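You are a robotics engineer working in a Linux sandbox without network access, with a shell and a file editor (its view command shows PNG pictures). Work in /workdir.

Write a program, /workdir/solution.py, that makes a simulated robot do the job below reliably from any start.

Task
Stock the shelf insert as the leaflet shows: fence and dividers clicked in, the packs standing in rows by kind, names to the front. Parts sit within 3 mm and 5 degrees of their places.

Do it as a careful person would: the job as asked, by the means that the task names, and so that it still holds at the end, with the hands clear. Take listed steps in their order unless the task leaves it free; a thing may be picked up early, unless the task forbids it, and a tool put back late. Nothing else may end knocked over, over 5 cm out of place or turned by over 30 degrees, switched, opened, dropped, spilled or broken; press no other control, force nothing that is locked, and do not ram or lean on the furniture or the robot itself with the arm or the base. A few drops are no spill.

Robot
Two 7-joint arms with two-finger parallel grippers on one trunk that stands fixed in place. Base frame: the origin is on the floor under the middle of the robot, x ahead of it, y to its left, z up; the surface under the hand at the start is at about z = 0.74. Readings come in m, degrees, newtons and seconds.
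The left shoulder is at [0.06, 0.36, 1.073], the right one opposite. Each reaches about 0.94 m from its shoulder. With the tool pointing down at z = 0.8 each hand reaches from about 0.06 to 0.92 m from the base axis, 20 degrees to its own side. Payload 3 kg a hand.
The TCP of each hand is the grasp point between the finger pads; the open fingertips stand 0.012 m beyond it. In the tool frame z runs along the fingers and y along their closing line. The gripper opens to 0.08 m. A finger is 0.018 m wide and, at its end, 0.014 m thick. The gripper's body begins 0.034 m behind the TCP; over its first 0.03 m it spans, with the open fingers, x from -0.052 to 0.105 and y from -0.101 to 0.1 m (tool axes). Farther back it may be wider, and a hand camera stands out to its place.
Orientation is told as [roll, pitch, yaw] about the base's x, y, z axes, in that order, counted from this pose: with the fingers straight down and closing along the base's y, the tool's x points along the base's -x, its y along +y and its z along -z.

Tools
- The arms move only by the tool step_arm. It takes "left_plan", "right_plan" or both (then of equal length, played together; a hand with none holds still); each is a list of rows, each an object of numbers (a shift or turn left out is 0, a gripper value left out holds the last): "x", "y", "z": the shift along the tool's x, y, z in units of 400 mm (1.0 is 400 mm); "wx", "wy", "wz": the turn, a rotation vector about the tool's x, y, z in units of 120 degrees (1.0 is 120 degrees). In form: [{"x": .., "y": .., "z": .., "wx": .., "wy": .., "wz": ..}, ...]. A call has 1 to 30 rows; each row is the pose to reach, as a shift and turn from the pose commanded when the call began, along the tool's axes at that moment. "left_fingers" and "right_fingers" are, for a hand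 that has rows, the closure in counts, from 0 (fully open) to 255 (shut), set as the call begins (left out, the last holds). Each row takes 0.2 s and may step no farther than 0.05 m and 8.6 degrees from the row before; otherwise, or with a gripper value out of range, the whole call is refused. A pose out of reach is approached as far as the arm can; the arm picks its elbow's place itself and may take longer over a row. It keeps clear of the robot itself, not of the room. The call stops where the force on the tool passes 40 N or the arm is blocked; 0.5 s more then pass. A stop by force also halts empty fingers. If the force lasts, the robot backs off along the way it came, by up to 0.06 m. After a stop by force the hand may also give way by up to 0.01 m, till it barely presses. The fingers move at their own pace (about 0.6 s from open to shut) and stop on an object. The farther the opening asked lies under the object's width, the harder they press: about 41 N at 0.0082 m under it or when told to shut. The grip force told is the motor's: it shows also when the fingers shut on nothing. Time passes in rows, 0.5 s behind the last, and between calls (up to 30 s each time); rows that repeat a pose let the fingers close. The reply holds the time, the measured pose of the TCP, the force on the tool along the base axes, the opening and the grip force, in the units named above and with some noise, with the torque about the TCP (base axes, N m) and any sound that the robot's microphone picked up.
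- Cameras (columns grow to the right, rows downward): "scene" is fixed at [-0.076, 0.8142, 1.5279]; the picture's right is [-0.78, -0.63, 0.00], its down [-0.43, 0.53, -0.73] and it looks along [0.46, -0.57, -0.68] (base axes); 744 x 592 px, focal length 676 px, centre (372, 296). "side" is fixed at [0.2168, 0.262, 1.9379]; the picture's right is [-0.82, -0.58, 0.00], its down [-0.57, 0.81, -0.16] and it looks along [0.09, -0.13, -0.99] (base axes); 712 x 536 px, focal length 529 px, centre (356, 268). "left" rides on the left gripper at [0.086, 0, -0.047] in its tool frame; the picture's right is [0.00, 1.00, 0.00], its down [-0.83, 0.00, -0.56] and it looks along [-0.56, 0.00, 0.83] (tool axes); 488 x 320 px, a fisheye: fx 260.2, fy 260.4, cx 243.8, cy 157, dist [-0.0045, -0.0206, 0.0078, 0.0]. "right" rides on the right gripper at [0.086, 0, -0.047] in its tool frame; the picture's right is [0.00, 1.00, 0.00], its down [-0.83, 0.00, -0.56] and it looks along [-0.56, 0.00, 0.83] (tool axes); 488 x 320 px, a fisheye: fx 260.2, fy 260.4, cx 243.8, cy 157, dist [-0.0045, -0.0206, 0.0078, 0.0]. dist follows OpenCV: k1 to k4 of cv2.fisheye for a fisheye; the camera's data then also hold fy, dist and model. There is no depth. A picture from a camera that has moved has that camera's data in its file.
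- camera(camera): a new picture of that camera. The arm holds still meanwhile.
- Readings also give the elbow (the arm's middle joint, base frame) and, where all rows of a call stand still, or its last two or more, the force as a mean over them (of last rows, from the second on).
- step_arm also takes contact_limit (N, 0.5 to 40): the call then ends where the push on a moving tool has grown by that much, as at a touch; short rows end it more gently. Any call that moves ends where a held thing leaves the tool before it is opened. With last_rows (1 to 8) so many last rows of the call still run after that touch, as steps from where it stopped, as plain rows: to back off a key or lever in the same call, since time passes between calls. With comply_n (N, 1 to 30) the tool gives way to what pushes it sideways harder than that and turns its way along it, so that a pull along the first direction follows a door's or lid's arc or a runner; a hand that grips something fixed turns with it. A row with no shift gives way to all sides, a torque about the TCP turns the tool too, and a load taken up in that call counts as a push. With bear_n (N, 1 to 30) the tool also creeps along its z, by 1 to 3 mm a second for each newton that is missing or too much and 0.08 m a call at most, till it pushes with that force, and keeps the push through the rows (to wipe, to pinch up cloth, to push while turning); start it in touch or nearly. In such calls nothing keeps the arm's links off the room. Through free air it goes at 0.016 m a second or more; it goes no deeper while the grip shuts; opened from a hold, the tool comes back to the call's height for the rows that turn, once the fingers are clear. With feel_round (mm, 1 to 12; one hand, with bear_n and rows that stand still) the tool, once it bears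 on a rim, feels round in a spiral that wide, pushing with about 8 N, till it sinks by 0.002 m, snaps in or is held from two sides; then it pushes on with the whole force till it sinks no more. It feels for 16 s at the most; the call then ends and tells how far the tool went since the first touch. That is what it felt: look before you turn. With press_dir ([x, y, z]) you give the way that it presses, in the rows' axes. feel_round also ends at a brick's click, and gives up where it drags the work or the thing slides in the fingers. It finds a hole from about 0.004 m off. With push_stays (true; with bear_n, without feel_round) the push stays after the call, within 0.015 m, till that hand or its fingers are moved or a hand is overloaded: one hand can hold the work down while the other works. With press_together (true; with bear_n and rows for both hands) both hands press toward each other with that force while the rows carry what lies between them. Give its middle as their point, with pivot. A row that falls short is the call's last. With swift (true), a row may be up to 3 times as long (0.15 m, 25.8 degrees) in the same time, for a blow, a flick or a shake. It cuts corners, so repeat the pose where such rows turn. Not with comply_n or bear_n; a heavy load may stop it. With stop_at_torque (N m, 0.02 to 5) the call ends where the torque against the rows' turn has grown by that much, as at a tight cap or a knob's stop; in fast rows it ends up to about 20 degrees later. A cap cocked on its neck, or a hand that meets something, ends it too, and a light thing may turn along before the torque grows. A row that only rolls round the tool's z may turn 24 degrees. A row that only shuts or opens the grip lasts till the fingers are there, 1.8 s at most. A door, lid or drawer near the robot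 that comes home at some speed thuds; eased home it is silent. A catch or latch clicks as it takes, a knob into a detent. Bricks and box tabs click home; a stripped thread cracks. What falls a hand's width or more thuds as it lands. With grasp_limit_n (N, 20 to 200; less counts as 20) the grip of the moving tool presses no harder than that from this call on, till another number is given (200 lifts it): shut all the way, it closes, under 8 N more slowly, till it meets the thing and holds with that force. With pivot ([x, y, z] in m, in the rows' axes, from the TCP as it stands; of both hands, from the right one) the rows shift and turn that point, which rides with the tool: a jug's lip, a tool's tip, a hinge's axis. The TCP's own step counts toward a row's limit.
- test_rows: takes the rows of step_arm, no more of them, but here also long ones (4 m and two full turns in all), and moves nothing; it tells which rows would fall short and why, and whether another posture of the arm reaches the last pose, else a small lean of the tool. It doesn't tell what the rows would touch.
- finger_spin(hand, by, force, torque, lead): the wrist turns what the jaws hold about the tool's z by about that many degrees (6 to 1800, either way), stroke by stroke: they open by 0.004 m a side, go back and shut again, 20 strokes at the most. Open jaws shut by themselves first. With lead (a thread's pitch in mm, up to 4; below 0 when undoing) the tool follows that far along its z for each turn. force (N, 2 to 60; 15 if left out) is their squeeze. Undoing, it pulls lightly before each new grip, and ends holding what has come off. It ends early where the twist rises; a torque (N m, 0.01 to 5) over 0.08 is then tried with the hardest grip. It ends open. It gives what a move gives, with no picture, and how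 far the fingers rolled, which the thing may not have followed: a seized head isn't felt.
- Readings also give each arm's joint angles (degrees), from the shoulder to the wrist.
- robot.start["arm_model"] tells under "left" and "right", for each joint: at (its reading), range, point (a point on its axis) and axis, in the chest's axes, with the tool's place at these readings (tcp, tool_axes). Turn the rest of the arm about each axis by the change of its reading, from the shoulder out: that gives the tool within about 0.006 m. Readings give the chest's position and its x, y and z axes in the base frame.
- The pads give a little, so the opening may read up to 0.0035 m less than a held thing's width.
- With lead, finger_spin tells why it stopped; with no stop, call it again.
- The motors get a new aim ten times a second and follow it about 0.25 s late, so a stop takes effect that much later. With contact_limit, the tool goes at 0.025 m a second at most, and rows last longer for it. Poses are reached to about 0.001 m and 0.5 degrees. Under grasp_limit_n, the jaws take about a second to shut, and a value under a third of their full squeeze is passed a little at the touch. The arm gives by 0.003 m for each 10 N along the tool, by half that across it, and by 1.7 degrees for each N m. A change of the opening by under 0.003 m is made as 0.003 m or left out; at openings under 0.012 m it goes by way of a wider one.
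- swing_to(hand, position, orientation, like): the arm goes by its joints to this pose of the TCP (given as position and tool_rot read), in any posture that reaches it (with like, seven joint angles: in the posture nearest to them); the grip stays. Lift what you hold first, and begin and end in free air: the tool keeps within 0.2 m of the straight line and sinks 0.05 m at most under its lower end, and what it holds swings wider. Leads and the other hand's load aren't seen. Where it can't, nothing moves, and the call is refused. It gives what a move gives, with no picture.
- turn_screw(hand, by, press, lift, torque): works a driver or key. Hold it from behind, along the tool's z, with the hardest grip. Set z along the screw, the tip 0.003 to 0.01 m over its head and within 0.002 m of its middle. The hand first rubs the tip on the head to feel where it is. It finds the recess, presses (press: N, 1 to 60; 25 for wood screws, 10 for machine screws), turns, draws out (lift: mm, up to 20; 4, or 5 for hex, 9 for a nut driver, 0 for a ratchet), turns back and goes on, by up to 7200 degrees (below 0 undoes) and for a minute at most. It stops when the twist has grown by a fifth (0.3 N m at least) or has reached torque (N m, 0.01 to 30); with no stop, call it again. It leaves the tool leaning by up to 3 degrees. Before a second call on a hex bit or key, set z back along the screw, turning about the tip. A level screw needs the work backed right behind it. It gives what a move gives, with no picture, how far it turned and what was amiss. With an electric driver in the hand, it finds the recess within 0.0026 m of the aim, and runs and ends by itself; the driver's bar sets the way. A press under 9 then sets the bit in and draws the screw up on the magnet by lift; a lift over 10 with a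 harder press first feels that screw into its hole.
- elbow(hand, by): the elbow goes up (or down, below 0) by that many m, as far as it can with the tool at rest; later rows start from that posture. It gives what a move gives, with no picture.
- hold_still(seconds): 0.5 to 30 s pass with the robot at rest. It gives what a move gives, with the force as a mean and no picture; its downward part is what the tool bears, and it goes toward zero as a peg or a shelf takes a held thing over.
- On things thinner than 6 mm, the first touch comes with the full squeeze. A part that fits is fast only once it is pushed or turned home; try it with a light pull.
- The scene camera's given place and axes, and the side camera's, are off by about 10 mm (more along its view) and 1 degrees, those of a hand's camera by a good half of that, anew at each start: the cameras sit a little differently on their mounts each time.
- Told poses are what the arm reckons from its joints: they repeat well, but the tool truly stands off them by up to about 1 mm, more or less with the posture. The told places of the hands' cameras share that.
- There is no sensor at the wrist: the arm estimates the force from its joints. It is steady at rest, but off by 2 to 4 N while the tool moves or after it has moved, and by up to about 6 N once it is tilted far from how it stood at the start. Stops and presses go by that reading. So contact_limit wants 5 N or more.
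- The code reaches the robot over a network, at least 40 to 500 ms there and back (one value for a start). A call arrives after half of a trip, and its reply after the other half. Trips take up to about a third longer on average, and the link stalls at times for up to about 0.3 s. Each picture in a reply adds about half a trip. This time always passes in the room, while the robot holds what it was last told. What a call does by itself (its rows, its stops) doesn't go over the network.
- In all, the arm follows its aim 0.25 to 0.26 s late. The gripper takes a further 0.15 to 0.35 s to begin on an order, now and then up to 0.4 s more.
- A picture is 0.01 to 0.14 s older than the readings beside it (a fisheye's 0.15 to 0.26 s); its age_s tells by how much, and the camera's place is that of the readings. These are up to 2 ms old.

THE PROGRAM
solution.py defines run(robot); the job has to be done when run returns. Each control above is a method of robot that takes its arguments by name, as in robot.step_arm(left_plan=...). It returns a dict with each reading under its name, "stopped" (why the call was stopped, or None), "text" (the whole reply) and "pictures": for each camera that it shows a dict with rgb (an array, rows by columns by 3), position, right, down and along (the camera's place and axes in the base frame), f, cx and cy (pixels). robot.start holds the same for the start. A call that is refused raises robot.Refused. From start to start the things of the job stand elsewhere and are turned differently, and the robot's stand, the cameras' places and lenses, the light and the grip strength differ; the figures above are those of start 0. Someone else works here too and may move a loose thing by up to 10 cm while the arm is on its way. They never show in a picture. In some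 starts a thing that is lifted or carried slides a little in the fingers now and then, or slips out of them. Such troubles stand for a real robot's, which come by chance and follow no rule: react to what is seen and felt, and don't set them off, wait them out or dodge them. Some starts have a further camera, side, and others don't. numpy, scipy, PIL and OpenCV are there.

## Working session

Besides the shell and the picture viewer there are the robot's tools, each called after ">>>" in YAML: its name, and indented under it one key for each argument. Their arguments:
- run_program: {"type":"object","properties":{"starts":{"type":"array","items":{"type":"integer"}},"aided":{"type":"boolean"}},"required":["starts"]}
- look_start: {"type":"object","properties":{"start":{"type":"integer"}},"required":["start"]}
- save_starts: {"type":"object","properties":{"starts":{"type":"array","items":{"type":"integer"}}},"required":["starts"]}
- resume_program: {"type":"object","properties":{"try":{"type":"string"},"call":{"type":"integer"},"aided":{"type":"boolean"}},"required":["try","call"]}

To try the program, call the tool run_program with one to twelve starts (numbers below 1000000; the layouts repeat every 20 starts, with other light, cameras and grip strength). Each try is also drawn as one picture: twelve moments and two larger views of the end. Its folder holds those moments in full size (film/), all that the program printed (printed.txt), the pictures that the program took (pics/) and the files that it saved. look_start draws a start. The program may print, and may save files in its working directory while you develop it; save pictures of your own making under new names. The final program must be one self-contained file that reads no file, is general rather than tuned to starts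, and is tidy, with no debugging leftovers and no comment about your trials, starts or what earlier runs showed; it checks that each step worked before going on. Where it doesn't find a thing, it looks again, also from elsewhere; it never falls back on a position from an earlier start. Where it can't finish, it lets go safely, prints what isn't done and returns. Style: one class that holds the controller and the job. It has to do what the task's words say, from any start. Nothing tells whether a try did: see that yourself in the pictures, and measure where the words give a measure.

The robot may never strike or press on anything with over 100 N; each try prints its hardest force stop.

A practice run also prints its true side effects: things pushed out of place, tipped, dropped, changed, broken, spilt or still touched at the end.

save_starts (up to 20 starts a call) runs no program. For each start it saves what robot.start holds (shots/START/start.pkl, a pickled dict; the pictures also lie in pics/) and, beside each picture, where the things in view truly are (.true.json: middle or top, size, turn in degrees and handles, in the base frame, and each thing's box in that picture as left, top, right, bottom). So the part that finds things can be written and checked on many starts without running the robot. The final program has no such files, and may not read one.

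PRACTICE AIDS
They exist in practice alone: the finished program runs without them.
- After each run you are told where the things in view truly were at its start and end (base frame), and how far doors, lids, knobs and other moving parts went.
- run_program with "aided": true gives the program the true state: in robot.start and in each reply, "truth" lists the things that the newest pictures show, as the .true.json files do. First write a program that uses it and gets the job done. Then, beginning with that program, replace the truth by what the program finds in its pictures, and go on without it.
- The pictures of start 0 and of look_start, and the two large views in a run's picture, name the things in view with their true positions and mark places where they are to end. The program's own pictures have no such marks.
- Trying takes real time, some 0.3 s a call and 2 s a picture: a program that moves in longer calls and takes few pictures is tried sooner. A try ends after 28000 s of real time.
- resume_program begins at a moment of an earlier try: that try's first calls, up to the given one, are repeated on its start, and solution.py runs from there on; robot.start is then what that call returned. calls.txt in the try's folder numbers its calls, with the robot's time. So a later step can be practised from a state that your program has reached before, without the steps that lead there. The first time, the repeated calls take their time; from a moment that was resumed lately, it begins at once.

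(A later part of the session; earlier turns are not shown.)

```bash
cd /workdir && cat src/d_arm.py
```

```text
    # ------------------------------------------------------------------ arms

    def tool(self, hand):
        return self.pose(self.reading[hand + '_position'], self.reading[hand + '_tool_rot']) @ DOWN

    def opening(self, hand):
        return self.reading[hand + '_width']

    @staticmethod
    def shoulder(hand):
        return SHOULDER * (1, SIDES[hand], 1)

    def bearings(self, hand, poses, roll=0):
        """For tool poses: the bearing from the shoulder, the yaw, and the wrist's roll from the middle of its range.

        Of the rolls that come to the same, it is the one nearest to the given roll.
        """
        offset = poses[..., :2, 3] - self.shoulder(hand)[:2]
        bearing = np.arctan2(offset[..., 1], offset[..., 0])
        yaw = np.arctan2(-poses[..., 1, 0] - poses[..., 0, 1], poses[..., 1, 1] - poses[..., 0, 0])
        return bearing, yaw, roll + (SIDES[hand] * (yaw - bearing) + np.pi / 4 - roll + np.pi) % (2 * np.pi) - np.pi

    def station(self, hand, pose, roll=0):
        """A tool pose as radius and bearing from the shoulder, height, lean about x and y, and the wrist's roll."""
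        bearing, yaw, roll = self.bearings(hand, pose, roll)
        lean = self.between(self.pose(turn=(0, 0, np.degrees(yaw))) @ DOWN, pose)[3:5]
        return np.array((np.linalg.norm((pose[:3, 3] - self.shoulder(hand))[:2]), bearing, pose[2, 3], *lean, roll))

    def here(self, hand):
        return self.station(hand, self.tool(hand), np.radians(self.reading[hand + '_joint angles'][6] + 45))

    def route(self, hand, stations, step, turn):
        """Tool poses through the stations, at most step m and turn degrees apart, with a rest at each."""
        poses = []
        for start, end in zip(stations, stations[1:]):
            radius, bearing, height, lean_x, lean_y, roll = end - start
            length = np.linalg.norm((radius, bearing * max(start[0], end[0]), height))
            angle = np.degrees(abs(bearing + SIDES[hand] * roll) + np.hypot(lean_x, lean_y))
            for radius, bearing, height, lean_x, lean_y, roll in np.linspace(
                    start, end, int(max(length / step, angle / turn)) + 2)[1:]:
                at = (*self.shoulder(hand)[:2] + radius * np.array((np.cos(bearing), np.sin(bearing))), height)
                upright = self.pose(at, (0, 0, np.degrees(bearing + SIDES[hand] * (roll - np.pi / 4)))) @ DOWN
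                poses.append(self.nudged(upright, (0, 0, 0, lean_x, lean_y, 0)))
            poses.append(poses[-1])
        return poses

    def rows(self, hand, poses):
        back = np.linalg.inv(self.tool(hand))
        steps = [self.between(np.eye(4), back @ pose) / np.repeat((0.4, np.radians(120)), 3) for pose in poses]
        return {hand + '_plan': [dict(zip(('x', 'y', 'z', 'wx', 'wy', 'wz'), step.tolist())) for step in steps]}

    def strain(self, hand, poses):
        """A quick guess at how awkward tool poses are for an arm: above 1, they are hardly in reach."""
        stretch = np.linalg.norm(poses[..., :3, 3] - 0.21 * poses[..., :3, 2] - self.shoulder(hand), axis=-1)
        return np.maximum(np.abs(stretch - 0.545) / 0.255, np.abs(self.bearings(hand, poses)[2]) / np.pi)

    def reaches(self, hand, stations):
        """Whether the arm can follow the way through the stations from where it is."""
        poses = self.route(hand, [self.here(hand), *stations], 0.3, 70)
        poses = [pose for pose, following in zip(poses, poses[1:] + [None]) if pose is not following]
        try:
            return 'every row is in reach' in self.robot.test_rows(**self.rows(hand, poses))['text']
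        except self.robot.Refused:
            return False

    def note(self, reply):
        self.reading = reply
        if self.held:
            self.held.pose = self.tool(self.held.hand) @ np.linalg.inv(self.held.grip.pose)

    def check_grip(self):
        """Raise if what was held has left the fingers."""
        thing = self.held
        if thing and (self.opening(thing.hand) < max(thing.width - 0.008, thing.width / 2)
                      or 'left the tool' in str(self.reading['stopped'])):
            self.held = None
            self.forget(thing)
            raise RuntimeError(f'the {thing.kind} slipped out of the fingers')

    def drive(self, hand, stations, step=0.04, **options):
        """Go through the stations.  Tells whether the way was gone to its end; with a contact_limit it may end early."""
        poses = self.route(hand, [self.here(hand), *stations], step, 6 if self.held else 8)
        for first in range(0, len(poses) - 1, 29):
            self.note(self.robot.step_arm(**self.rows(hand, poses[first:first + 30]), **options))
            self.heard += self.reading['text']
            self.check_grip()
            if self.reading['stopped'] and 'contact_limit' not in options:
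                raise RuntimeError(f'the {hand} arm was stopped: {self.reading["stopped"]}')
            if self.reading['stopped']:
                return False
        return True

    def move(self, hand, pose, step=0.02, **options):
        """Go straight to a pose nearby."""
        return self.drive(hand, [self.station(hand, pose, self.here(hand)[5])], step, **options)

    @staticmethod
    def jaws(hand, opening):
        return {hand + '_fingers': int(round(255 * (1 - min(opening / 0.08, 1))))}

    def set_jaws(self, hand, opening, **options):
        """Open or shut the fingers, and wait until they stand still."""
        for _ in range(6):
            before = self.opening(hand)
            self.note(self.robot.step_arm(**{hand + '_plan': [{}] * 2}, **self.jaws(hand, opening), **options))
            now = self.opening(hand)
            if abs(now - opening) < 0.001 or abs(now - before) < 0.0005 and self.reading[hand + '_gripper_force'] > 15:
                break

    @staticmethod
    def skin(box, spacing):
        """Points all over the surface of a box, given in mm."""
        ends = np.reshape(box, (3, 2))
        points = np.array(list(product(*(np.linspace(*pair, int(np.ptp(pair) / spacing) + 2) for pair in ends))))
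        return points[(points[..., None] == ends).any((1, 2))] / 1000

    def hand_points(self, opening):
        """Points on the two fingers, and on the rest of the hand, in the tool's axes."""
        finger = self.finger_skin + (0, opening / 2, 0)
        return np.vstack((finger, finger * (1, -1, 1))), self.body_skin

    def room(self, poses, points, things):
        """How far points that ride on the tool stay from everything at these poses."""
        return self.clearance(np.vstack([self.apply(pose, points) for pose in poses]), things).min()

    def obstacles(self, hand, load=None):
        other = self.other(hand)
        return self.but(load) + self.hand_parts(self.tool(other), self.opening(other))

    def way(self, hand, start, pose, load=None, grip=None):
        """Stations from a station to a pose: up as far as needed to pass over everything, across and down."""
        end = self.station(hand, pose)
        points = np.vstack(self.hand_points(0.08))[::3]
        if load:
            points = np.vstack((points, self.apply(np.linalg.inv(grip), np.vstack((load.model.corners, load.model.points[:200])))))
        things = self.obstacles(hand, load)
        for height in np.arange(SAFE_Z, 1.25, 0.012):
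            ends = [np.r_[station[:2], max(station[2], height), station[3:]] for station in (start, end)]
            poses = self.route(hand, [ends[0], *ends], 0.025, 10)
            lowest = min((points @ pose[2, :3]).min() + pose[2, 3] for pose in poses)
            if lowest > SAFE_Z and self.room(poses, points, things) > 0.011:
                break
        return [ends[0]] * int(ends[0][2] > start[2]) + [ends[1]] + [end] * int(ends[1][2] > end[2])

    def travel(self, hand, pose, **options):
        self.drive(hand, self.way(hand, self.here(hand), pose), **options)

    def park(self, hand):
        """Take an arm out of the way, into its usual posture."""
        if hand not in self.parked:
            pose = self.pose((0.38, 0.5 * SIDES[hand], 1.2)) @ DOWN
            self.travel(hand, pose, **self.jaws(hand, 0.08))
            if np.abs(np.subtract(self.reading[hand + '_joint angles'], PARKED_JOINTS)).max() > 25:
                try:
                    self.note(self.robot.swing_to(hand=hand, position=pose[:3, 3].tolist(), orientation=[0, 0, 0],
                                                  like=list(PARKED_JOINTS)))
                except self.robot.Refused:
                    print(f'The {hand} arm keeps its posture.')
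            self.parked.add(hand)

    def use(self, hand):
        """Give one arm the room over the table, unless the other holds something out to it."""
        if not (self.held and self.held.hand != hand):
            self.park(self.other(hand))
        self.parked.discard(hand)

    @staticmethod
    def other(hand):
        return 'left' if hand == 'right' else 'right'

    def nearer(self, point):
        return min(SIDES, key=lambda hand: np.linalg.norm(point - self.shoulder(hand)))

    # ------------------------------------------------------------------ looking

    def look(self, hand):
        picture = self.robot.camera(camera=hand)['pictures'][hand]
        return self.develop(hand, picture, [part for side in SIDES for part in self.hand_parts(self.tool(side), self.opening(side))])

    def facing(self, point, distance, tilt, yaw):
        """The tool pose whose camera looks at a point, tilted from straight down toward the direction yaw."""
        pose = self.pose(point, (0, CAMERA_TILT - tilt, yaw)) @ DOWN
        along = np.array((-np.sin(np.radians(CAMERA_TILT)), 0, np.cos(np.radians(CAMERA_TILT))))
        return pose @ self.pose(-distance * along - CAMERA_AT)

    def look_from(self, hand, poses):
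        """Take a picture from the first of the poses that is clear and in reach."""
        self.use(hand)
        points = np.vstack(self.hand_points(0.08))
        fit = (pose for pose in poses if self.strain(hand, pose) < 1 and self.room([pose], points, self.things) > 0.02)
        for pose in islice(fit, 6):
            stations = self.way(hand, self.here(hand), pose)
            if self.reaches(hand, stations):
                self.drive(hand, stations, **self.jaws(hand, 0.08))
                return [self.look(hand)]
        return []

    def look_around(self, hand, point, distance):
        """Take pictures of a point from several sides."""
        views, bearing = [], np.degrees(self.bearings(hand, self.pose(point))[0])
        for yaw in bearing + SIDES[hand] * np.array((60, -45, -150)):
            views += self.look_from(hand, [self.facing(point, distance + more, tilt, yaw + off) for more, off, tilt
                                           in product((0, 0.08), (0, -25, 25), (32, 45, 15))])
        return views

    def survey(self, hand):
        """Take pictures of a hand's half of the table."""
        self.use(hand)
        views, side = [], SIDES[hand]
        for (x, y), distance, tilt, yaw in SURVEY:
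            self.travel(hand, self.facing((x, y * side, TABLE_Z), distance, tilt, yaw * side), **self.jaws(hand, 0.08))
            views.append(self.look(hand))
        return views
```

```bash
cd /workdir && cat src/e_plan.py
```

```text
    # ------------------------------------------------------------------ the map of things

    @property
    def insert(self):
        return next(thing for thing in self.things if thing.kind == 'insert')

    def but(self, thing):
        return [other for other in self.things if other is not thing]

    def loose(self):
        """The things that may move without notice."""
        return [thing for thing in self.but(self.held) if thing.kind in STEPS and not thing.clicked]

    def forget(self, thing):
        self.things, self.last_seen, self.searched = self.but(thing), thing.pose[:3, 3], False

    def in_insert(self, pose):
        return (np.abs((np.linalg.inv(self.insert.pose) @ pose)[:2, 3]) < self.insert.model.high[:2]).all()

    def remeasure(self, thing, views):
        """Measure a known thing anew, if the views show its place, or forget it if it is gone.  Tells if it is kept."""
        self.explain(views, thing)
        if self.rate(thing.model, thing.pose[None], views)[2][0] < 0.05:
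            return True
        before = thing.pose
        if self.measure(thing, views).seen:
            return True
        self.log('GONE', thing.kind, before[:3, 3].round(3), thing.marks)
        thing.pose = before
        self.forget(thing)
        return False

    def recheck(self, views):
        """Forget the loose things that the views should show and do not.  Tells whether all are still there."""
        self.explain(views)
        count = len(self.things)
        for thing in self.loose():
            _, agreement, shown = self.rate(thing.model, thing.pose[None], views)
            if shown[0] > 0.12 and agreement[0] < 0.35:
                self.log('UNSEEN', thing.kind, thing.pose[:3, 3].round(3), agreement, shown)
                self.forget(thing)
        return len(self.things) == count

    def anchor(self, views, freedom=STEADY):
        """Measure the insert anew, and let what is in it follow."""
        insert = self.insert
        contents = [(thing, np.linalg.inv(insert.pose) @ thing.pose) for thing in self.but(insert)
                    if thing is not self.held and self.in_insert(thing.pose)]
        before = insert.pose
        share = self.fit(insert, views, freedom, [thing for thing, _ in contents if thing.clicked])
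        self.log('anchor', round(share, 2), (self.between(before, insert.pose)[[0, 1, 5]] * (1000, 1000, 57.3)).round(2), self.truth_error(insert))
        if share < 0.45:
            self.explain(views, insert)
            found = self.trial(insert, views, before, LEVEL, 0.03, 0)
            insert.pose = found.pose if found.sure else before
        for thing, seat in contents:
            thing.pose = insert.pose @ seat

    def find_in_lanes(self, views):
        """See whether packs that are not on the map stand in their places."""
        for kind in LANES:
            for place in self.open_places(kind) if self.missing(kind) else ():
                thing = self.new_thing(kind, self.insert.pose @ place)
                self.explain(views)
                near = self.best_views(views, thing.pose[:3, 3], 4)
                found = self.trial(thing, near, thing.pose, LEVEL, 0.003, 0)
                if found.seen and found.gain > 0.35 * found.shown and found.mark > 0.3 and self.missing(kind):
                    self.things.append(thing)

    def find_all(self):
        """Look for the things whose places are not known: near where one was last seen, then everywhere."""
        point, views = np.r_[self.last_seen[:2], TABLE_Z + 0.03], []
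        hand = self.nearer(point)
        sources = [lambda: self.look_around(hand, point, 0.3), lambda: self.survey(hand),
                   lambda: self.survey(self.other(hand))]
        for source in sources:
            views += source()
            if np.linalg.norm(point - self.insert.pose[:3, 3]) < 0.25:
                self.anchor(self.best_views(views, self.insert.pose[:3, 3], 4), LEVEL)
            self.recheck(views)
            for thing in self.loose():
                if np.linalg.norm(thing.pose[:3, 3] - point) < 0.16:
                    self.remeasure(thing, self.best_views(views, thing.pose[:3, 3], 4))
            self.find_in_lanes(views)
            self.search(views, source is sources[-1])
            if not any(map(self.missing, COUNTS)):
                break
        self.searched = True

    # ------------------------------------------------------------------ places

    def places(self, kind):
        """Where the things of a kind belong, in the insert's axes, from the front to the back."""
        height = self.models[kind].high[2]
        if kind == 'fence':
            return [self.pose((0, -0.0915, GROOVE + height))]
        if kind == 'divider':
            return [self.pose((x, 0.019, GROOVE + height), (0, 0, 90)) for x in (-0.057, 0.057)]
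        x, pitch = LANES[kind]
        return [self.pose((x, 0.0153 + (row - (COUNTS[kind] - 1) / 2) * pitch, FLOOR + height))
                for row in range(COUNTS[kind])]

    def likenesses(self, kind, place):
        """The poses in which a thing fills a place: fence and dividers fit either way round."""
        return [place @ self.pose(turn=(0, 0, turn)) for turn in ((0,) if kind in LANES else (0, 180))]

    def miss(self, thing, place):
        """By how many m and degrees a thing misses a place."""
        steps = [self.between(thing.pose, self.insert.pose @ pose) for pose in self.likenesses(thing.kind, place)]
        return np.linalg.norm(steps[0][:3]), np.degrees(min(np.linalg.norm(step[3:]) for step in steps))

    def place_of(self, thing, tolerance=NEARLY):
        """The place that a thing fills, or None."""
        if thing.kind in LANES or thing.clicked:
            for place in self.places(thing.kind):
                if np.less(self.miss(thing, place), NEARLY if thing.clicked else tolerance).all():
                    return place
        return None

    def open_places(self, kind):
        filled = [self.place_of(thing) for thing in self.but(self.held) if thing.kind == kind]
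        return [place for place in self.places(kind) if not any(np.array_equal(place, other) for other in filled)]

    def spare_places(self, thing, hand, posture, shun=None):
        """Poses, in the insert's axes, in which to set a thing down on the table in a posture, with their costs.

        They keep well away from the point to shun.
        """
        taken = np.vstack([self.apply(other.pose, other.model.points[:200])[:, :2] for other in self.but(thing)])
        spots = np.array(list(product(*(np.arange(low + 0.08, high - 0.08, 0.02) for low, high in self.table.T))))
        free = cKDTree(taken).query(spots)[0]
        away = {side: np.linalg.norm(spots - self.shoulder(side)[:2], axis=1) for side in SIDES}
        worth = np.minimum(free, 0.16) * 4 - np.abs(away[hand] - 0.52) - 0.5 * away[self.other(hand)]
        worth[(free < 0.06) | (away[hand] > 0.76)] = -np.inf
        if shun is not None:
            worth[np.linalg.norm(spots - shun[:2], axis=1) < 0.24] = -np.inf
        goals = []
        while len(goals) < 60 and np.isfinite(worth.max()):
            spot = spots[worth.argmax()]
            for yaw in range(0, 360, 30):
                pose = self.pose(turn=(0, 0, yaw)) @ posture
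                pose[:3, 3] = *spot, TABLE_Z - (thing.model.corners @ pose[2, :3]).min()
                outline = self.apply(pose, np.vstack((thing.model.corners, thing.model.points[:100])))[:, :2]
                if ((outline > self.table[0] + 0.025) & (outline < self.table[1] - 0.025)).all() and (
                        np.linalg.norm(outline[:, None] - taken[::3], axis=2).min() > 0.03):
                    goals.append((np.linalg.inv(self.insert.pose) @ pose, -2 * worth.max()))
            worth[np.linalg.norm(spots - spot, axis=1) < 0.07] = -np.inf
        return goals

    # ------------------------------------------------------------------ planning

    def grips(self, kind, final):
        """Ways to hold a thing, as tool poses in its axes.  It may be taken askew, as the fingers set it straight.

        For the final move it is held from above.  A fence or divider is held by its blade, or else by its foot.
        """
        half, pack = self.models[kind].high, kind in LANES
        if final:
            shifts, angles = (0, 0.012) if pack else (0, 0.03, 0.06), (0, 12, -12, 24, -24)
        else:
            shifts, angles = (0, 0.024) if pack else (0, 0.06, 0.8 * half[0]), range(0, 360, 15)
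        for axis in (1,) if final else (1, 2):
            foot = axis == 2 and not pack
            width = 2 * half[axis] if pack else FOOT if foot else BLADE
            depths = (0.0053,) if foot else (0.016, 0.011) if not pack else (0.02, 0.015, 0.01) if final else (0.026, 0.018, 0.012)
            for angle, sense, shift, depth in product(angles, (1, -1), {*shifts, *np.negative(shifts)}, depths):
                closing, aim = np.eye(3)[axis] * sense, np.array((shift, 0, foot * (FOOT / 2 - half[2])))
                along = np.eye(3)[0] * np.sin(np.radians(angle)) - np.eye(3)[3 - axis] * np.cos(np.radians(angle))
                entry = ((half + np.sign(along) * aim) / (np.abs(along) + 1e-9)).min()
                pose = np.eye(4)
                pose[:3] = np.transpose((np.cross(closing, along), closing, along, aim - along * (entry - depth + TIP)))
                for skew in (0,) if pack or foot else (0, 9, -9, 18, -18):
                    cost = abs(shift) * 8 - depth * 30 + abs(skew) / 15 + self.random.uniform(0, 0.4) * self.setbacks
                    yield SimpleNamespace(pose=pose, taken=pose @ self.pose(turn=(skew, 0, 0)), width=width, depth=depth,
                                          cost=cost, openings={})

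    def hand_fits(self, pose, opening, things):
        """Whether the hand can come to a pose along its fingers without touching anything."""
        fingers, body = self.hand_points(opening)
        poses = [pose @ self.pose((0, 0, -back)) for back in (0, 0.025, 0.05)]
        return self.room(poses, fingers, things) > 0.0005 and self.room(poses, body, things) > 0.004

    def pick_opening(self, thing, grip, things):
        """How far to open the fingers to come around a thing among others, or None if there is no room for this grip."""
        if (self.room([thing.pose @ grip.taken], self.body_skin, [thing]) > 0.003
                and self.room([thing.pose @ grip.pose], self.hand_points(grip.width + 0.002)[0], [thing]) > 0):
            for opening in np.minimum(grip.width + np.array((0.018, 0.009)), 0.08):
                if self.hand_fits(thing.pose @ grip.taken, opening, things):
                    return opening
        return None

    def release_pose(self, thing, grip, goal):
        """The tool pose at which to let go of a thing at a goal, or None if there is no room.

        The packs in a lane stand too close for a finger to pass between.  So a pack is set on its edge, leaning
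        away from its neighbour, and rocks upright as the fingers leave.  Failing that, it is let go a little higher.
        """
        goal, half, opening = self.insert.pose @ goal, thing.model.high, grip.width + RELEASE
        others, in_lane = self.but(thing), thing.kind in LANES and self.in_insert(goal)
        near = [other for other in others if np.linalg.norm((other.pose - goal)[:3, 3]) < other.model.radius + 0.1]
        body = thing.model.points[thing.model.points[:, 2] > 0.008 - half[2]]
        lifts = np.arange(0, 0.015, 0.001) if in_lane and grip.depth < 0.011 else (0,)
        for lift, lean in product(lifts, LEANS if in_lane else (0,)):
            edge = self.pose((0, -np.sign(lean) * half[1], -half[2]))
            pose = goal @ edge @ self.pose((0, 0, lift), (lean, 0, 0)) @ np.linalg.inv(edge)
            if self.room([pose @ grip.pose], self.hand_points(opening)[0], near) > 0.0008 and (
                    not in_lane or self.room([pose], body, near) > 0.001):
                return pose @ grip.pose if self.hand_fits(pose @ grip.pose, opening, others) else None
        return None

    def effort(self, hand, poses):
        """What it costs to bring the tool to poses; leaning it to point back at the shoulder costs most."""
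        lean, strain = np.degrees(np.arccos(np.clip(-poses[..., 2, 2], -1, 1))), self.strain(hand, poses)
        outward = (self.unit(poses[..., :2, 3] - self.shoulder(hand)[:2]) * poses[..., :2, 2]).sum(-1)
        return np.where((lean < 76) & (strain < 1.05), strain ** 4 + lean / 25 + (lean / 45) ** 2 * (1 - outward), np.inf)

    def may_take(self, hand, thing, grip):
        """Whether a hand has room for a grip."""
        if hand not in grip.openings:
            things = self.obstacles(hand, thing) if self.held else self.but(thing)
            grip.openings[hand] = self.pick_opening(thing, grip, things)
        return grip.openings[hand] is not None

    def carries(self, hand, thing, grip, pose):
        """Whether an arm reaches a thing with a grip and can then bring the tool to a pose."""
        self.use(hand)
        pick = thing.pose @ grip.taken
        stations = self.way(hand, self.here(hand), pick @ self.pose((0, 0, -HOVER)))
        stations.append(self.station(hand, pick, stations[-1][5]))
        return self.reaches(hand, stations + self.way(hand, stations[-1], pose, thing, grip.pose))

    def plan(self, thing, goals, final=False):
        """The easiest way to take a thing to one of the goals, which are given for each hand with their costs."""
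        grips, options = list(self.grips(thing.kind, final)), []
        for hand in filter(goals.get, goals):
            poses, costs = (np.array(column) for column in zip(*goals[hand]))
            for grip in grips:
                cost = grip.cost + self.effort(hand, thing.pose @ grip.taken)
                if cost < np.inf:
                    totals = cost + costs + self.effort(hand, self.insert.pose @ poses @ grip.pose)
                    options += [(totals[index], hand, grip, poses[index]) for index in np.argsort(totals)[:12]
                                if totals[index] < np.inf]
        clear = (option for option in sorted(options, key=lambda option: option[0])
                 if self.may_take(option[1], thing, option[2]) and self.release_pose(thing, *option[2:]) is not None)
        for tests, (cost, hand, grip, goal) in enumerate(islice(clear, 24 if final else 60)):
            if self.carries(hand, thing, grip, self.release_pose(thing, grip, goal)):
                self.log('plan', hand, round(cost, 2), tests, grip.width, grip.depth, grip.pose[:3, 3].round(3), (thing.pose @ grip.taken)[:3, 2].round(2), self.release_pose(thing, grip, goal)[:3, 2:].T.round(3))
                return SimpleNamespace(hand=hand, grip=grip, goal=goal, final=final)
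        self.log('no plan', final, len(options))
        return None

    def plan_aside(self, thing, posture, hands=SIDES, shun=None):
        return self.plan(thing, {hand: self.spare_places(thing, hand, posture, shun) for hand in hands})

    def plan_handover(self, thing):
        """A way to hold a thing out in the air, so that the other hand can take it from its top side."""
        grips = list(self.grips(thing.kind, False))
        seconds = [grip for grip in grips if grip.pose[2, 2] < -0.45 and grip.depth > 0.015 and grip.pose[0, 3] != 0
                   and np.array_equal(grip.pose, grip.taken)]
        airs = np.tile(self.pose(HANDOVER_AT), (1500, 1, 1))
        airs[:, :3, :3] = Rotation.from_quat(self.random.normal(size=(len(airs), 4))).as_matrix()

        def efforts(hand, grip):
            tools = airs @ grip.pose
            return self.effort(hand, tools) + np.where(SIDES[hand] * tools[:, 1, 2] < -0.3, 0, np.inf)

        options = []
        for hand in SIDES:
            takes = np.array([efforts(self.other(hand), second) + second.cost for second in seconds])
            for grip in grips:
                cost = grip.cost + self.effort(hand, thing.pose @ grip.taken)
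                if cost < np.inf and self.may_take(hand, thing, grip):
                    totals = 2 * cost + efforts(hand, grip) + takes
                    options += [(row.min(), hand, grip, second, airs[row.argmin()]) for row, second in zip(totals, seconds)
                                if row.min() < np.inf and grip.pose[0, 3] * second.pose[0, 3] < 0]

        def apart(grip, second, air):
            parts = self.hand_parts(air @ grip.pose, grip.width)
            return self.room([air @ second.pose], np.vstack(self.hand_points(second.width + 0.018)), parts) > 0.012

        clear = (option for option in sorted(options, key=lambda option: option[0]) if apart(*option[2:]))
        for tests, (cost, hand, grip, second, air) in enumerate(islice(clear, 40)):
            if self.carries(hand, thing, grip, air @ grip.pose):
                self.log('handover', hand, round(cost, 2), tests, grip.width, grip.depth, grip.pose[:3, 2:].T.round(3), second.pose[:3, 2:].T.round(3), (air @ grip.pose)[:3, 2].round(2), (air @ second.pose)[:3, 2].round(2))
                return SimpleNamespace(hand=hand, grip=grip, air=air)
        self.log('no handover', len(options))
        return None
```

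```bash
cd /workdir && cat src/f_job.py; cat dbg.py mk.sh ed.py
```

```text
    # ------------------------------------------------------------------ handling

    def confirm(self, thing, views, new):
        """Measure a thing in the views.  Raises if the new ones among them show that it, or another, is gone."""
        if not self.recheck(new) or not self.remeasure(thing, views):
            raise RuntimeError('something is not where it was')

    def examine(self, thing, least=1):
        """Look closely at a thing, at least so many times: where it is and which way it faces.  Gives the views."""
        hand, point = self.nearer(thing.pose[:3, 3]), thing.pose[:3, 3]
        length = thing.pose[:2, 0 if abs(thing.pose[2, 0]) < 0.8 else 2]
        across, views, seen_from = np.degrees(np.arctan2(length[1], length[0])) + 90, [], []
        tilts = (42, 30) if thing.kind in LANES and not self.in_insert(thing.pose) else (20, 32)
        for turns in (0, 180), (180, 0, 145, -145, 35, -35), (90, -90, 55, -55, 125, -125), (-90, 90, -55, 55):
            poses = [self.facing(point, 0.15 + 1.1 * thing.model.radius + more, tilt, across + turn)
                     for more, tilt, turn in product((0, 0.06), tilts, turns)]
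            poses = [pose for pose in poses if all(pose[:2, 1] @ other[:2, 1] < 0.9 for other in seen_from)]
            new = self.look_from(hand, sorted(poses, key=lambda pose: self.strain(hand, pose) > 0.85))
            if not new:
                continue
            views, seen_from = views + new, seen_from + [self.tool(hand)]
            self.confirm(thing, views, new)
            upright = thing.pose[2, 2] > 0.99
            margin = self.orient(thing, views, upright)
            self.log('examine', thing.kind, thing.marks, margin, self.truth_error(thing, self.in_insert(thing.pose)))
            if margin > 0.025 and len(views) >= max(least, 1 if upright and thing.kind in LANES else 2):
                thing.margin = 0.03
                break
        return views

    def feel(self, hand, pose, step=0.02):
        """Go toward a pose nearby until something is in the way.  Gives the distance that is left."""
        for _ in range(2):
            self.move(hand, pose, step, contact_limit=8)
            left = np.linalg.norm(self.between(self.tool(hand), pose)[:3])
            if left < 0.003:
                break
        return left

    def withdraw(self, hand):
        self.move(hand, self.tool(hand) @ self.pose((0, 0, -HOVER)))

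    def pick(self, thing, plan, views):
        """Take a thing as planned, from where it rests or from the other hand, after a last look at it."""
        hand, grip, planned, giver = plan.hand, plan.grip, thing.pose, self.held and self.held.hand
        opening = grip.openings[hand]
        self.travel(hand, thing.pose @ grip.taken @ self.pose((0, 0, -HOVER)), **self.jaws(hand, opening))
        view = self.look(hand)
        if giver:
            self.explain([view], thing)
            if not self.measure(thing, [view]).sure:
                thing.pose = planned
        else:
            self.confirm(thing, [view], [view])
            if np.linalg.norm(self.between(planned, thing.pose)[:3]) > 0.012:
                raise RuntimeError(f'the {thing.kind} has moved')
            self.confirm(thing, [view] + views, [])
        self.log('hover', thing.marks, self.truth_error(thing), (self.between(planned, thing.pose) * np.repeat((1000, 57.3), 3)).round(1))
        pose = thing.pose @ grip.taken
        self.move(hand, pose @ self.pose((0, 0, -0.036)))
        blocked = self.feel(hand, pose) > 0.003
        if blocked:
            self.log('short', self.between(self.tool(hand), pose).round(4), self.reading['stopped'])
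        else:
            self.set_jaws(hand, 0, grasp_limit_n=30 if thing.kind in LANES else 200)
        if blocked or not max(0.001, grip.width - 0.005) < self.opening(hand) < grip.width + 0.004:
            self.log('width', self.opening(hand))
            self.set_jaws(hand, opening)
            self.withdraw(hand)
            raise RuntimeError(f'the fingers did not take the {thing.kind}')
        if giver:
            self.set_jaws(giver, thing.grip.openings[giver])
        else:
            thing.taken_from = thing.pose
        thing.hand, thing.width, thing.grip, self.held = hand, self.opening(hand), grip, thing
        if giver:
            self.withdraw(giver)
            self.park(giver)
        self.look(hand)

    def aim(self, goal):
        """Look at the insert, if the held thing is to go there.  Gives the tool pose at which to let go."""
        thing = self.held
        if self.in_insert(self.insert.pose @ goal):
            self.anchor([self.look(thing.hand)])
        self.log('held', self.truth_error(thing, True))
        pose = self.release_pose(thing, thing.grip, goal)
        if pose is None:
            raise RuntimeError(f'there is no room to set the {thing.kind} down')
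        return pose

    def click_in(self, goal):
        """Lower the held fence or divider into its groove and press it home."""
        hand, seat = self.held.hand, self.aim(goal)
        for along, across in SEARCH:
            pose = self.nudged(seat, (*(self.insert.pose @ goal)[:3, :2] @ (along, across), 0, 0, 0))
            self.move(hand, self.raised(pose, 0.03))
            self.heard = ''
            self.move(hand, self.raised(pose, -0.002), 0.003, contact_limit=7)
            height = self.tool(hand)[2, 3] - seat[2, 3]
            self.log('touch', along, across, round(height, 4), self.reading[hand + '_force'], self.truth_error(self.held, True))
            if height < 0.009:
                self.move(hand, self.raised(pose, -0.014), 0.002, contact_limit=28)
                self.log('press', self.reading[hand + '_force'], 'snap' in self.heard, round(self.tool(hand)[2, 3] - seat[2, 3], 4))
                if 'snap' in self.heard:
                    self.held.clicked = True
                    return
        raise RuntimeError(f'the {self.held.kind} does not click in')

    def put(self, goal, final=False):
        """Carry the held thing to a goal, set it down there and check how it stands."""
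        thing, hand = self.held, self.held.hand
        stations = self.way(hand, self.here(hand), self.aim_blind(goal), thing, thing.grip.pose)
        self.drive(hand, stations[:-1] or stations, 0.03)
        pose = self.aim(goal)
        self.move(hand, self.raised(pose, self.tool(hand)[2, 3] - pose[2, 3]))
        if final and thing.kind not in LANES:
            self.move(hand, self.raised(pose, 0.045))
            self.click_in(goal)
        else:
            if self.feel(hand, self.raised(pose, 0.004)) > 0.008:
                raise RuntimeError(f'something is in the way of the {thing.kind}')
            self.move(hand, pose if final else self.raised(pose, -0.002), 0.002, contact_limit=8)
            self.log('down', round(self.tool(hand)[2, 3] - pose[2, 3], 4))
            self.look(hand)
        self.held, thing.pose = None, self.insert.pose @ goal
        self.set_jaws(hand, thing.grip.width + RELEASE)
        self.withdraw(hand)
        view = self.look(hand)
        if final:
            self.anchor([view])
        if not thing.clicked:
            self.remeasure(thing, [view])
        self.log('PUT', thing.kind, thing.marks, np.round(self.miss(thing, goal), 4), self.truth_error(thing, True), self.truth_miss(thing, goal))

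    def aim_blind(self, goal):
        pose = self.release_pose(self.held, self.held.grip, goal)
        if pose is None:
            raise RuntimeError(f'there is no room to set the {self.held.kind} down')
        return pose

    def put_aside(self):
        """Set the held thing down on a free part of the table, upright or as it was taken."""
        thing, hand = self.held, self.held.hand
        self.use(hand)
        goals = self.spare_places(thing, hand, np.eye(4))
        if thing.taken_from[2, 2] < 0.99:
            goals += self.spare_places(thing, hand, thing.taken_from)
        goals.sort(key=lambda goal: goal[1] + self.random.uniform(0, self.setbacks)
                   + self.effort(hand, self.insert.pose @ goal[0] @ thing.grip.pose))
        for goal, _ in goals[:30]:
            pose = self.release_pose(thing, thing.grip, goal)
            if pose is not None and self.reaches(hand, self.way(hand, self.here(hand), pose, thing, thing.grip.pose)):
                return self.put(goal)
        self.put(np.linalg.inv(self.insert.pose) @ thing.taken_from)

    def hand_over(self, thing, plan, views):
        """Stand a thing up by passing it from one hand to the other."""
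        self.pick(thing, plan, views)
        self.drive(plan.hand, self.way(plan.hand, self.here(plan.hand), plan.air @ plan.grip.pose, thing, plan.grip.pose), 0.03)
        onward = self.plan_aside(thing, np.eye(4), [self.other(plan.hand)])
        if not onward:
            raise RuntimeError(f'the other hand cannot take the {thing.kind}')
        self.pick(thing, onward, [])
        self.put(onward.goal)

    def slide(self, thing, goal):
        """Move a pack by a little, with the fingertips pressed on its top."""
        hand, goal = self.nearer(thing.pose[:3, 3]), self.insert.pose @ goal
        step = self.between(thing.pose, goal)
        trailing = -0.006 * np.clip(step[:3] @ thing.pose[:3, 1] / 0.002, -1, 1)
        touches = [self.pose((0, trailing, thing.model.high[2] + TIP), (0, 0, turn)) @ DOWN for turn in (90, -90)]
        touch = min(touches, key=lambda touch: self.strain(hand, thing.pose @ touch))
        self.use(hand)
        self.travel(hand, self.raised(thing.pose @ touch, 0.015), **self.jaws(hand, 0.03))
        self.move(hand, self.raised(thing.pose @ touch, -0.006), 0.002, contact_limit=7)
        press = self.tool(hand)[2, 3] - (thing.pose @ touch)[2, 3] - self.press
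        self.move(hand, self.raised(thing.pose @ touch, press), 0.002)
        self.move(hand, self.raised(goal @ touch, press), 0.001)
        self.log('slide', (step * np.repeat((1000, 57.3), 3)).round(1), round(press, 4), self.reading[hand + '_force'])
        self.move(hand, self.raised(self.tool(hand), 0.012), 0.002)

    # ------------------------------------------------------------------ the job

    def get_bearings(self):
        """Survey the table, calibrate both cameras on the insert and find everything else."""
        views = {'left': self.survey('left')}
        self.find_table(views['left'])
        insert = self.best_guess('insert', views['left'])
        for hand, side in SIDES.items():
            views[hand] = views.get(hand) or self.survey(hand)
            for distance, tilt, yaw in ORBIT:
                views[hand] += self.look_from(hand, [self.facing(insert.pose[:3, 3] + (-0.02, 0, 0.01), distance, tilt, yaw * side)])
        ways_round = [insert.pose @ self.pose(turn=(0, 0, turn)) for turn in (0, 180)]
        for insert.pose in sorted(ways_round, key=lambda pose: -pose[0, 1]):
            self.mount = {hand: np.eye(4) for hand in SIDES}
            shares = [self.calibrate(hand, views[hand], insert) for hand in SIDES]
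            self.log('calibrated', shares, self.truth_error(insert))
            if min(shares) > 0.65:
                break
        else:
            raise RuntimeError('the insert was not found')
        views, self.things = views['left'] + views['right'], [insert]
        self.find_table(views)
        self.things.append(self.best_guess('leaflet', views))
        self.search(views)
        self.searched = not any(map(self.missing, COUNTS))

    def next_thing(self):
        """What to handle next: whatever is amiss in the insert, else a thing of the kind whose turn it is."""
        waiting = [thing for thing in self.loose() if self.place_of(thing, EXACTLY) is None and thing.slides < 5]
        amiss = [thing for thing in waiting if self.in_insert(thing.pose)]
        if amiss:
            return max(amiss, key=lambda thing: thing.pose[2, 3] + (self.place_of(thing) is None))
        for kind in filter(self.open_places, STEPS):
            goal = (self.insert.pose @ self.open_places(kind)[0])[:3, 3]
            return min((thing for thing in waiting if thing.kind == kind), default=None, key=lambda thing: (
                thing.pose[2, 2] < 0.99, thing.tries, np.linalg.norm(thing.pose[:3, 3] - goal)))
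        return None

    def stock(self, thing):
        """Bring a thing to its place or, failing that, a step nearer to it."""
        self.log('==', thing.kind, thing.pose[:3, 3].round(3), self.reading['time'], 'pic', self.n)
        thing.tries += 1
        views = self.examine(thing, 3 if self.in_insert(thing.pose) else 1)
        if (place := self.place_of(thing)) is not None:
            if self.place_of(thing, EXACTLY) is None:
                thing.slides += 1
                self.slide(thing, place)
            return
        plan, places = None, self.open_places(thing.kind)
        if places and not any(map(self.open_places, STEPS[:STEPS.index(thing.kind)])):
            place = places[0] if thing.kind in LANES else min(places, key=lambda place: self.miss(thing, place)[0])
            goals = [(pose, 0) for pose in self.likenesses(thing.kind, place)]
            plan = self.plan(thing, dict.fromkeys(SIDES, goals), True)
        plan = plan or self.plan_aside(thing, np.eye(4))
        if not plan and thing.pose[2, 2] < 0.99:
            if handover := self.plan_handover(thing):
                return self.hand_over(thing, handover, views)
            if (rest := self.settled(thing)) is not None and thing.tries % 2:
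                plan = self.plan_aside(thing, rest)
        if not plan:
            return self.make_room(thing)
        self.pick(thing, plan, [view for view in views if view.hand == plan.hand or thing.kind not in LANES])
        self.put(plan.goal, plan.final)

    def make_room(self, thing):
        """Move a neighbour away from a thing that the hands cannot get at."""
        for other in sorted(self.loose(), key=lambda other: np.linalg.norm((other.pose - thing.pose)[:2, 3])):
            if (other is not thing and other.pose[2, 2] > 0.99 and not self.in_insert(other.pose)
                    and np.linalg.norm((other.pose - thing.pose)[:2, 3]) < thing.model.radius + 0.15):
                views = self.examine(other)
                if plan := self.plan_aside(other, np.eye(4), shun=thing.pose[:3, 3]):
                    self.pick(other, plan, views)
                    return self.put(plan.goal)
        raise RuntimeError(f'there is no way to take the {thing.kind}')

    def inspect(self):
        """Look at the stocked insert and measure everything in it once more."""
        views = []
        for kind in LANES:
            point = (self.insert.pose @ self.places(kind)[COUNTS[kind] // 2])[:3, 3]
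            views += self.look_around(self.nearer(point), point, 0.26)
        self.anchor(views, LEVEL)
        for thing in self.loose():
            before = thing.pose
            if self.remeasure(thing, self.best_views(views, thing.pose[:3, 3] + (0, 0, 0.03), 4)):
                self.log('final', thing.kind, thing.marks, (self.between(before, thing.pose)[:2] * 1000).round(1), self.truth_error(thing, True), self.place_of(thing, EXACTLY) is not None)

    def recover(self):
        """After a trouble: get the hands clear and set down what is held."""
        self.check_grip()
        for hand in SIDES:
            if hand not in self.parked and not (self.held and self.held.hand == hand) and self.tool(hand)[2, 3] < SAFE_Z + 0.03:
                self.withdraw(hand)
        if self.held:
            self.put_aside()

    def run(self):
        inspected = troubled = False
        for _ in range(ROUNDS):
            try:
                if troubled:
                    self.recover()
                troubled = False
                if not self.things:
                    self.get_bearings()
                elif not self.searched:
                    self.find_all()
                elif thing := self.next_thing():
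                    self.stock(thing)
                    self.setbacks = 0
                elif any(map(self.open_places, STEPS)):
                    self.setbacks += 3
                    self.searched = False
                elif not inspected:
                    self.inspect()
                    inspected = True
                else:
                    break
            except (RuntimeError, self.robot.Refused) as trouble:
                print(f'Trouble: {trouble}.')
                self.log('TROUBLE', str(trouble)[:110], self.reading['time'], 'pic', self.n)
                troubled, self.setbacks = True, self.setbacks + 1
            if self.setbacks > 8:
                break
        for hand in SIDES:
            self.park(hand)


def run(robot):
    Stocker(robot).run()


# ======== development additions
import pickle, traceback, time as _time
KIND={'small day pack':'day','small night pack':'night','slim liner carton':'liner','front fence':'fence','lane divider':'divider','shelf insert':'insert'}
def _fmt(x):
    if isinstance(x,np.ndarray): return '['+' '.join(_fmt(v) for v in x.tolist())+']'
    if isinstance(x,(tuple,list)): return '('+' '.join(_fmt(v) for v in x)+')'
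    if isinstance(x,(float,np.floating)): return '%.4g'%x
    return str(x)
class Spy:
    def __init__(s,r,o): s.r=r; s.o=o; s.start=r.start; s.Refused=r.Refused
    def __getattr__(s,n):
        f=getattr(s.r,n)
        def g(**k):
            rep=f(**k)
            if 'truth' in rep: s.o.see_truth(rep['truth'])
            if 'thud' in rep.get('text',''): s.o.log('THUD',rep.get('time'))
            return rep
        return g
class Dev(Stocker):
    def __init__(s,robot):
        s.T=[]; s.fresh=[]; s.lines=open('log.txt','w'); s.shots=[]; s.n=0; s.press=.0025
        super().__init__(Spy(robot,s)); s.see_truth(robot.start.get('truth',[]))
    def see_truth(s,tr):
        s.fresh=[t for t in tr if t['name'] in KIND]
        for t in s.fresh:
            if t['name']=='shelf insert': s.TI=t
    def log(s,*a): print(*map(_fmt,a),file=s.lines,flush=True)
    def log2(s,*a):
        if not a[2] and a[4][2]>.25 or s.reading['time']>200: s.log(' guess',*a)
    def look(s,hand):
        v=super().look(hand); s.n+=1
        s.shots.append(dict(hand=hand,pic=v.lens,tool=s.tool(hand),other=(s.tool(s.other(hand)),s.opening(s.other(hand))),width=s.opening(hand),truth=s.fresh,time=s.reading['time'],things=[(t.kind,t.pose.copy(),t is s.held) for t in s.things],mount=s.mount[hand].copy()))
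        return v
    def tr(s,thing):
        c=[t for t in s.fresh if KIND[t['name']]==thing.kind]
        return min(c,key=lambda t:np.linalg.norm(t['centre']-thing.pose[:3,3])) if c else None
    def truth_error(s,thing,rel=False):
        t=s.tr(thing)
        if t is None: return ''
        d=thing.pose[:3,3]-t['centre']
        if rel: d[:2]-=s.insert.pose[:2,3]-s.TI['centre'][:2]
        if thing.kind=='insert': d[2]=0
        y=np.degrees(np.arctan2(thing.pose[1,0],thing.pose[0,0]))-t['yaw']-90*(thing.kind=='divider'); m=360 if thing.kind in LANES else 180
        return 'err'+_fmt(np.r_[d*1000,(y+m/2)%m-m/2].round(1))+('tilt%s'%t['tilt'] if t['tilt'] else '')
    def truth_miss(s,thing,goal):
        t=s.tr(thing)
        if t is None: return ''
        g=(s.pose((*s.TI['centre'][:2],.74),(0,0,s.TI['yaw']))@goal)[:3,3]
        return 'TRUE'+_fmt(np.r_[(t['centre']-g)*1000,t['yaw'],t['tilt']].round(1))
def print(*a,**k):
    if 'file' in k or not str(a[0]).startswith('Trouble'): __import__('builtins').print(*a,**k)
def run(robot):
    s=Dev(robot); import os; s.log(os.getcwd()); t0=_time.process_time()
    try: (experiment(s) if 'experiment' in globals() else s.run())
    except BaseException: s.log(traceback.format_exc()); print(traceback.format_exc()[-200:])
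    s.log('end',s.reading['time'],s.n,_time.process_time()-t0); pickle.dump(s.shots,open('shots.pkl','wb'))
#!/bin/bash
cd /workdir; cat src/*.py dbg.py $1 > solution.py; python -c "import solution"
def sub(p,a,b,n=1):
    s=open(p).read(); assert s.count(a)>=1,(p,a); open(p,'w').write(s.replace(a,b))
def cut(p,a,b,new):
    s=open(p).read(); i=s.index(a); j=s.index(b,i) if b else len(s); open(p,'w').write(s[:i]+new+s[j:])
A,B,C,D,E,F=['src/%s.py'%n for n in('a_head','b_geom','c_see','d_arm','e_plan','f_job')]
```

View /workdir/start0/pics/000_scene.png

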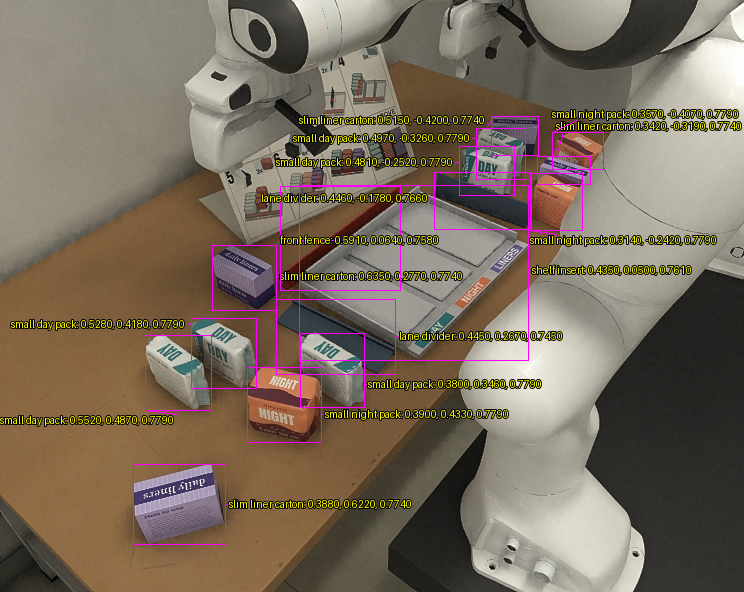

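```bash
cd /workdir && cat b1.py dev.py xb.py; ls runs | tail -30
```

```text
from rp import *
import collections
ST=collections.defaultdict(list)
def terr(s,t,T):
    c=[u for u in T if KIND[u['name']]==t.kind]
    if not c: return None
    u=true_pose(min(c,key=lambda u:np.linalg.norm(u['centre']-t.pose[:3,3]))); e=s.between(u,t.pose); a=np.degrees(np.linalg.norm(e[3:]))
    if t.kind in('fence','divider'): a=min(a,np.degrees(np.linalg.norm(s.between(u@s.pose(turn=(0,0,180)),t.pose)[3:])))
    return np.r_[e[:3]@u[:3,:3]*1000,a]
if __name__=='__main__':
  for run in sys.argv[1:]:
    s,S=load(run); t0=time.time(); n=next(i for i,x in enumerate(S) if len(x['things'])>1)
    V=[at(s,S,i) for i in range(n)]; it=iter(V); s.things=[]; s.mount={h:np.eye(4) for h in M.SIDES}; s.truth_error=lambda *a:0
    s.survey=lambda h:[next(it) for _ in range(8)]
    def lf(h,p,V=V,it=it): return [next(it)]
    s.look_from=lf; s.log2=lambda *a: os.environ.get('V','x') in a[0] and print(*a)
    if n!=30: print(run,n); continue
    s.get_bearings(); T=[t for x in S[:n] for t in x['truth']]
    for t in s.things:
        e=terr(s,t,T) if t.kind!='leaflet' else None
        if e is None: continue
        if np.linalg.norm(e[:3])>4 or e[3]%180>3 and e[3]<177: print('  BAD',run,t.kind,e.round(1),*t.marks)
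        else: ST[t.kind].append([*np.abs(e[:3]),*t.marks])
    print(run[-2:],[k for k in M.COUNTS if s.missing(k)],round(time.time()-t0),end='; ')
  print()
  for k,v in ST.items(): v=np.array(v); print(k,len(v),'max err',v[:,:3].max(0).round(1),'min marks',v[:,3:].min(0).round(2),'med',np.median(v[:,3:],0).round(2))
import glob,pickle,numpy as np,cv2,time
from types import SimpleNamespace as NS
src=''.join(open(f).read() for f in sorted(glob.glob('/workdir/src/*.py')))
import os,tempfile; _d=tempfile.mkdtemp(); open(_d+'/sol_dev.py','w').write(src)
import sys; sys.path.insert(0,_d)
import sol_dev as M
from sol_dev import Stocker,Rotation
KIND={'small day pack':'day','small night pack':'night','slim liner carton':'liner','front fence':'fence','lane divider':'divider','shelf insert':'insert','shelf insert leaflet':'leaflet'}
def true_pose(t):
    k=KIND[t['name']]; c=list(t['centre']); P=Stocker.pose
    if k=='insert': c[2]=.74
    if k=='leaflet': return P(c,(0,0,t['yaw']))@P((0,-0.02,0))
    if k=='divider':
        return P(c,(0,0,t['yaw']))@P(turn=(0,t['tilt'],0))@P(turn=(0,0,90))
    if k in('day','night') and t['tilt']==0 and c[2]<.78: c[2]=.7795
    return P(c,(0,0,t['yaw']))
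def blank():
    s=Stocker.__new__(Stocker); s.random=np.random.default_rng(0)
    s.models={k:s.build_model(v,M.PRINTS.get(k,()),-30*(k=='leaflet')) for k,v in M.SHAPES.items()}
    s.palette=np.float32(list(M.COLOURS.values())); s.mount={h:np.eye(4) for h in M.SIDES}; s.balance={}
    s.table=np.array([[.24,-.8],[1,.8]]); s.things=[]
    return s
def mkview(s,sh):
    T=np.eye(4); T[:3,:3]=sh['pose'][1]; T[:3,3]=sh['pose'][0]
    p=sh['pic']; told=np.eye(4); told[:3]=np.array([p['right'],p['down'],p['along'],p['position']]).T
    C=np.eye(4); a=np.radians(34.18); C[:3]=np.array([[0,1,0],[-np.cos(a),0,-np.sin(a)],[-np.sin(a),0,np.cos(a)],[.086,0,-.047]]).T
    v=s.develop(sh['hand'],p,told@np.linalg.inv(C),sh.get('width',0.08)); v.sh=sh; v.T=T; return v
def thing(s,t): return NS(kind=KIND[t['name']],model=s.models[KIND[t['name']]],pose=true_pose(t))
def draw(s,v,things,sc=2):
    im=cv2.resize(v.rgb.clip(0,255).astype('u1')[...,::-1],None,fx=sc,fy=sc,interpolation=cv2.INTER_CUBIC)
    for t in things:
        P,at,ac,n=s.match_edges(t,v,2)
        for q in s.pixels(v,s.apply(t.pose,P)): cv2.circle(im,tuple(np.int32((q+.5)*sc)),1,(0,255,0),-1)
    return im
RUNS=['009_start%d'%i for i in(11,6,7,0,1,28,30,36,38)]
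def force_off(s,t,d):
    place=s.place_of(t); s.slide(t,place@s.pose((d[0],d[1],0),(0,0,d[2])))
def experiment(s):
    s.get_bearings(); real=s.open_places; n=int(__import__('os').getcwd().split('start')[1])
    s.press=(.0025,.004)[n%2]
    s.open_places=lambda k:real(k) if k in LANES else []
    for kind in LANES:
        for i in range(COUNTS[kind]):
            try:
                if not s.searched: s.find_all()
                t=min([t for t in s.loose() if t.kind==kind and not s.in_insert(t.pose)],key=lambda t:t.pose[2,2]<.99); s.stock(t)
                if i==1 and s.in_insert(t.pose):
                    for d in (0,.005,0),(0,0,0),(.005,0,0),(0,0,6),(0,0,0):
                        force_off(s,t,d); s.examine(t,2); s.log('SLID',kind,d,s.truth_miss(t,s.places(kind)[1]))
            except (RuntimeError,s.robot.Refused) as e:
                s.log('TROUBLE',e); s.recover(); s.find_all()
009_start1
009_start11
009_start19
009_start28
009_start30
009_start36
009_start38
009_start6
009_start7
010_start1
010_start7
011_start7
012_start7
013_start1
013_start11
013_start4
014_start41
014_start42
014_start43
014_start44
014_start45
014_start46
014_start49
014_start52
014_start53
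014_start54
014_start55
014_start57
015_start42
015_start45
```

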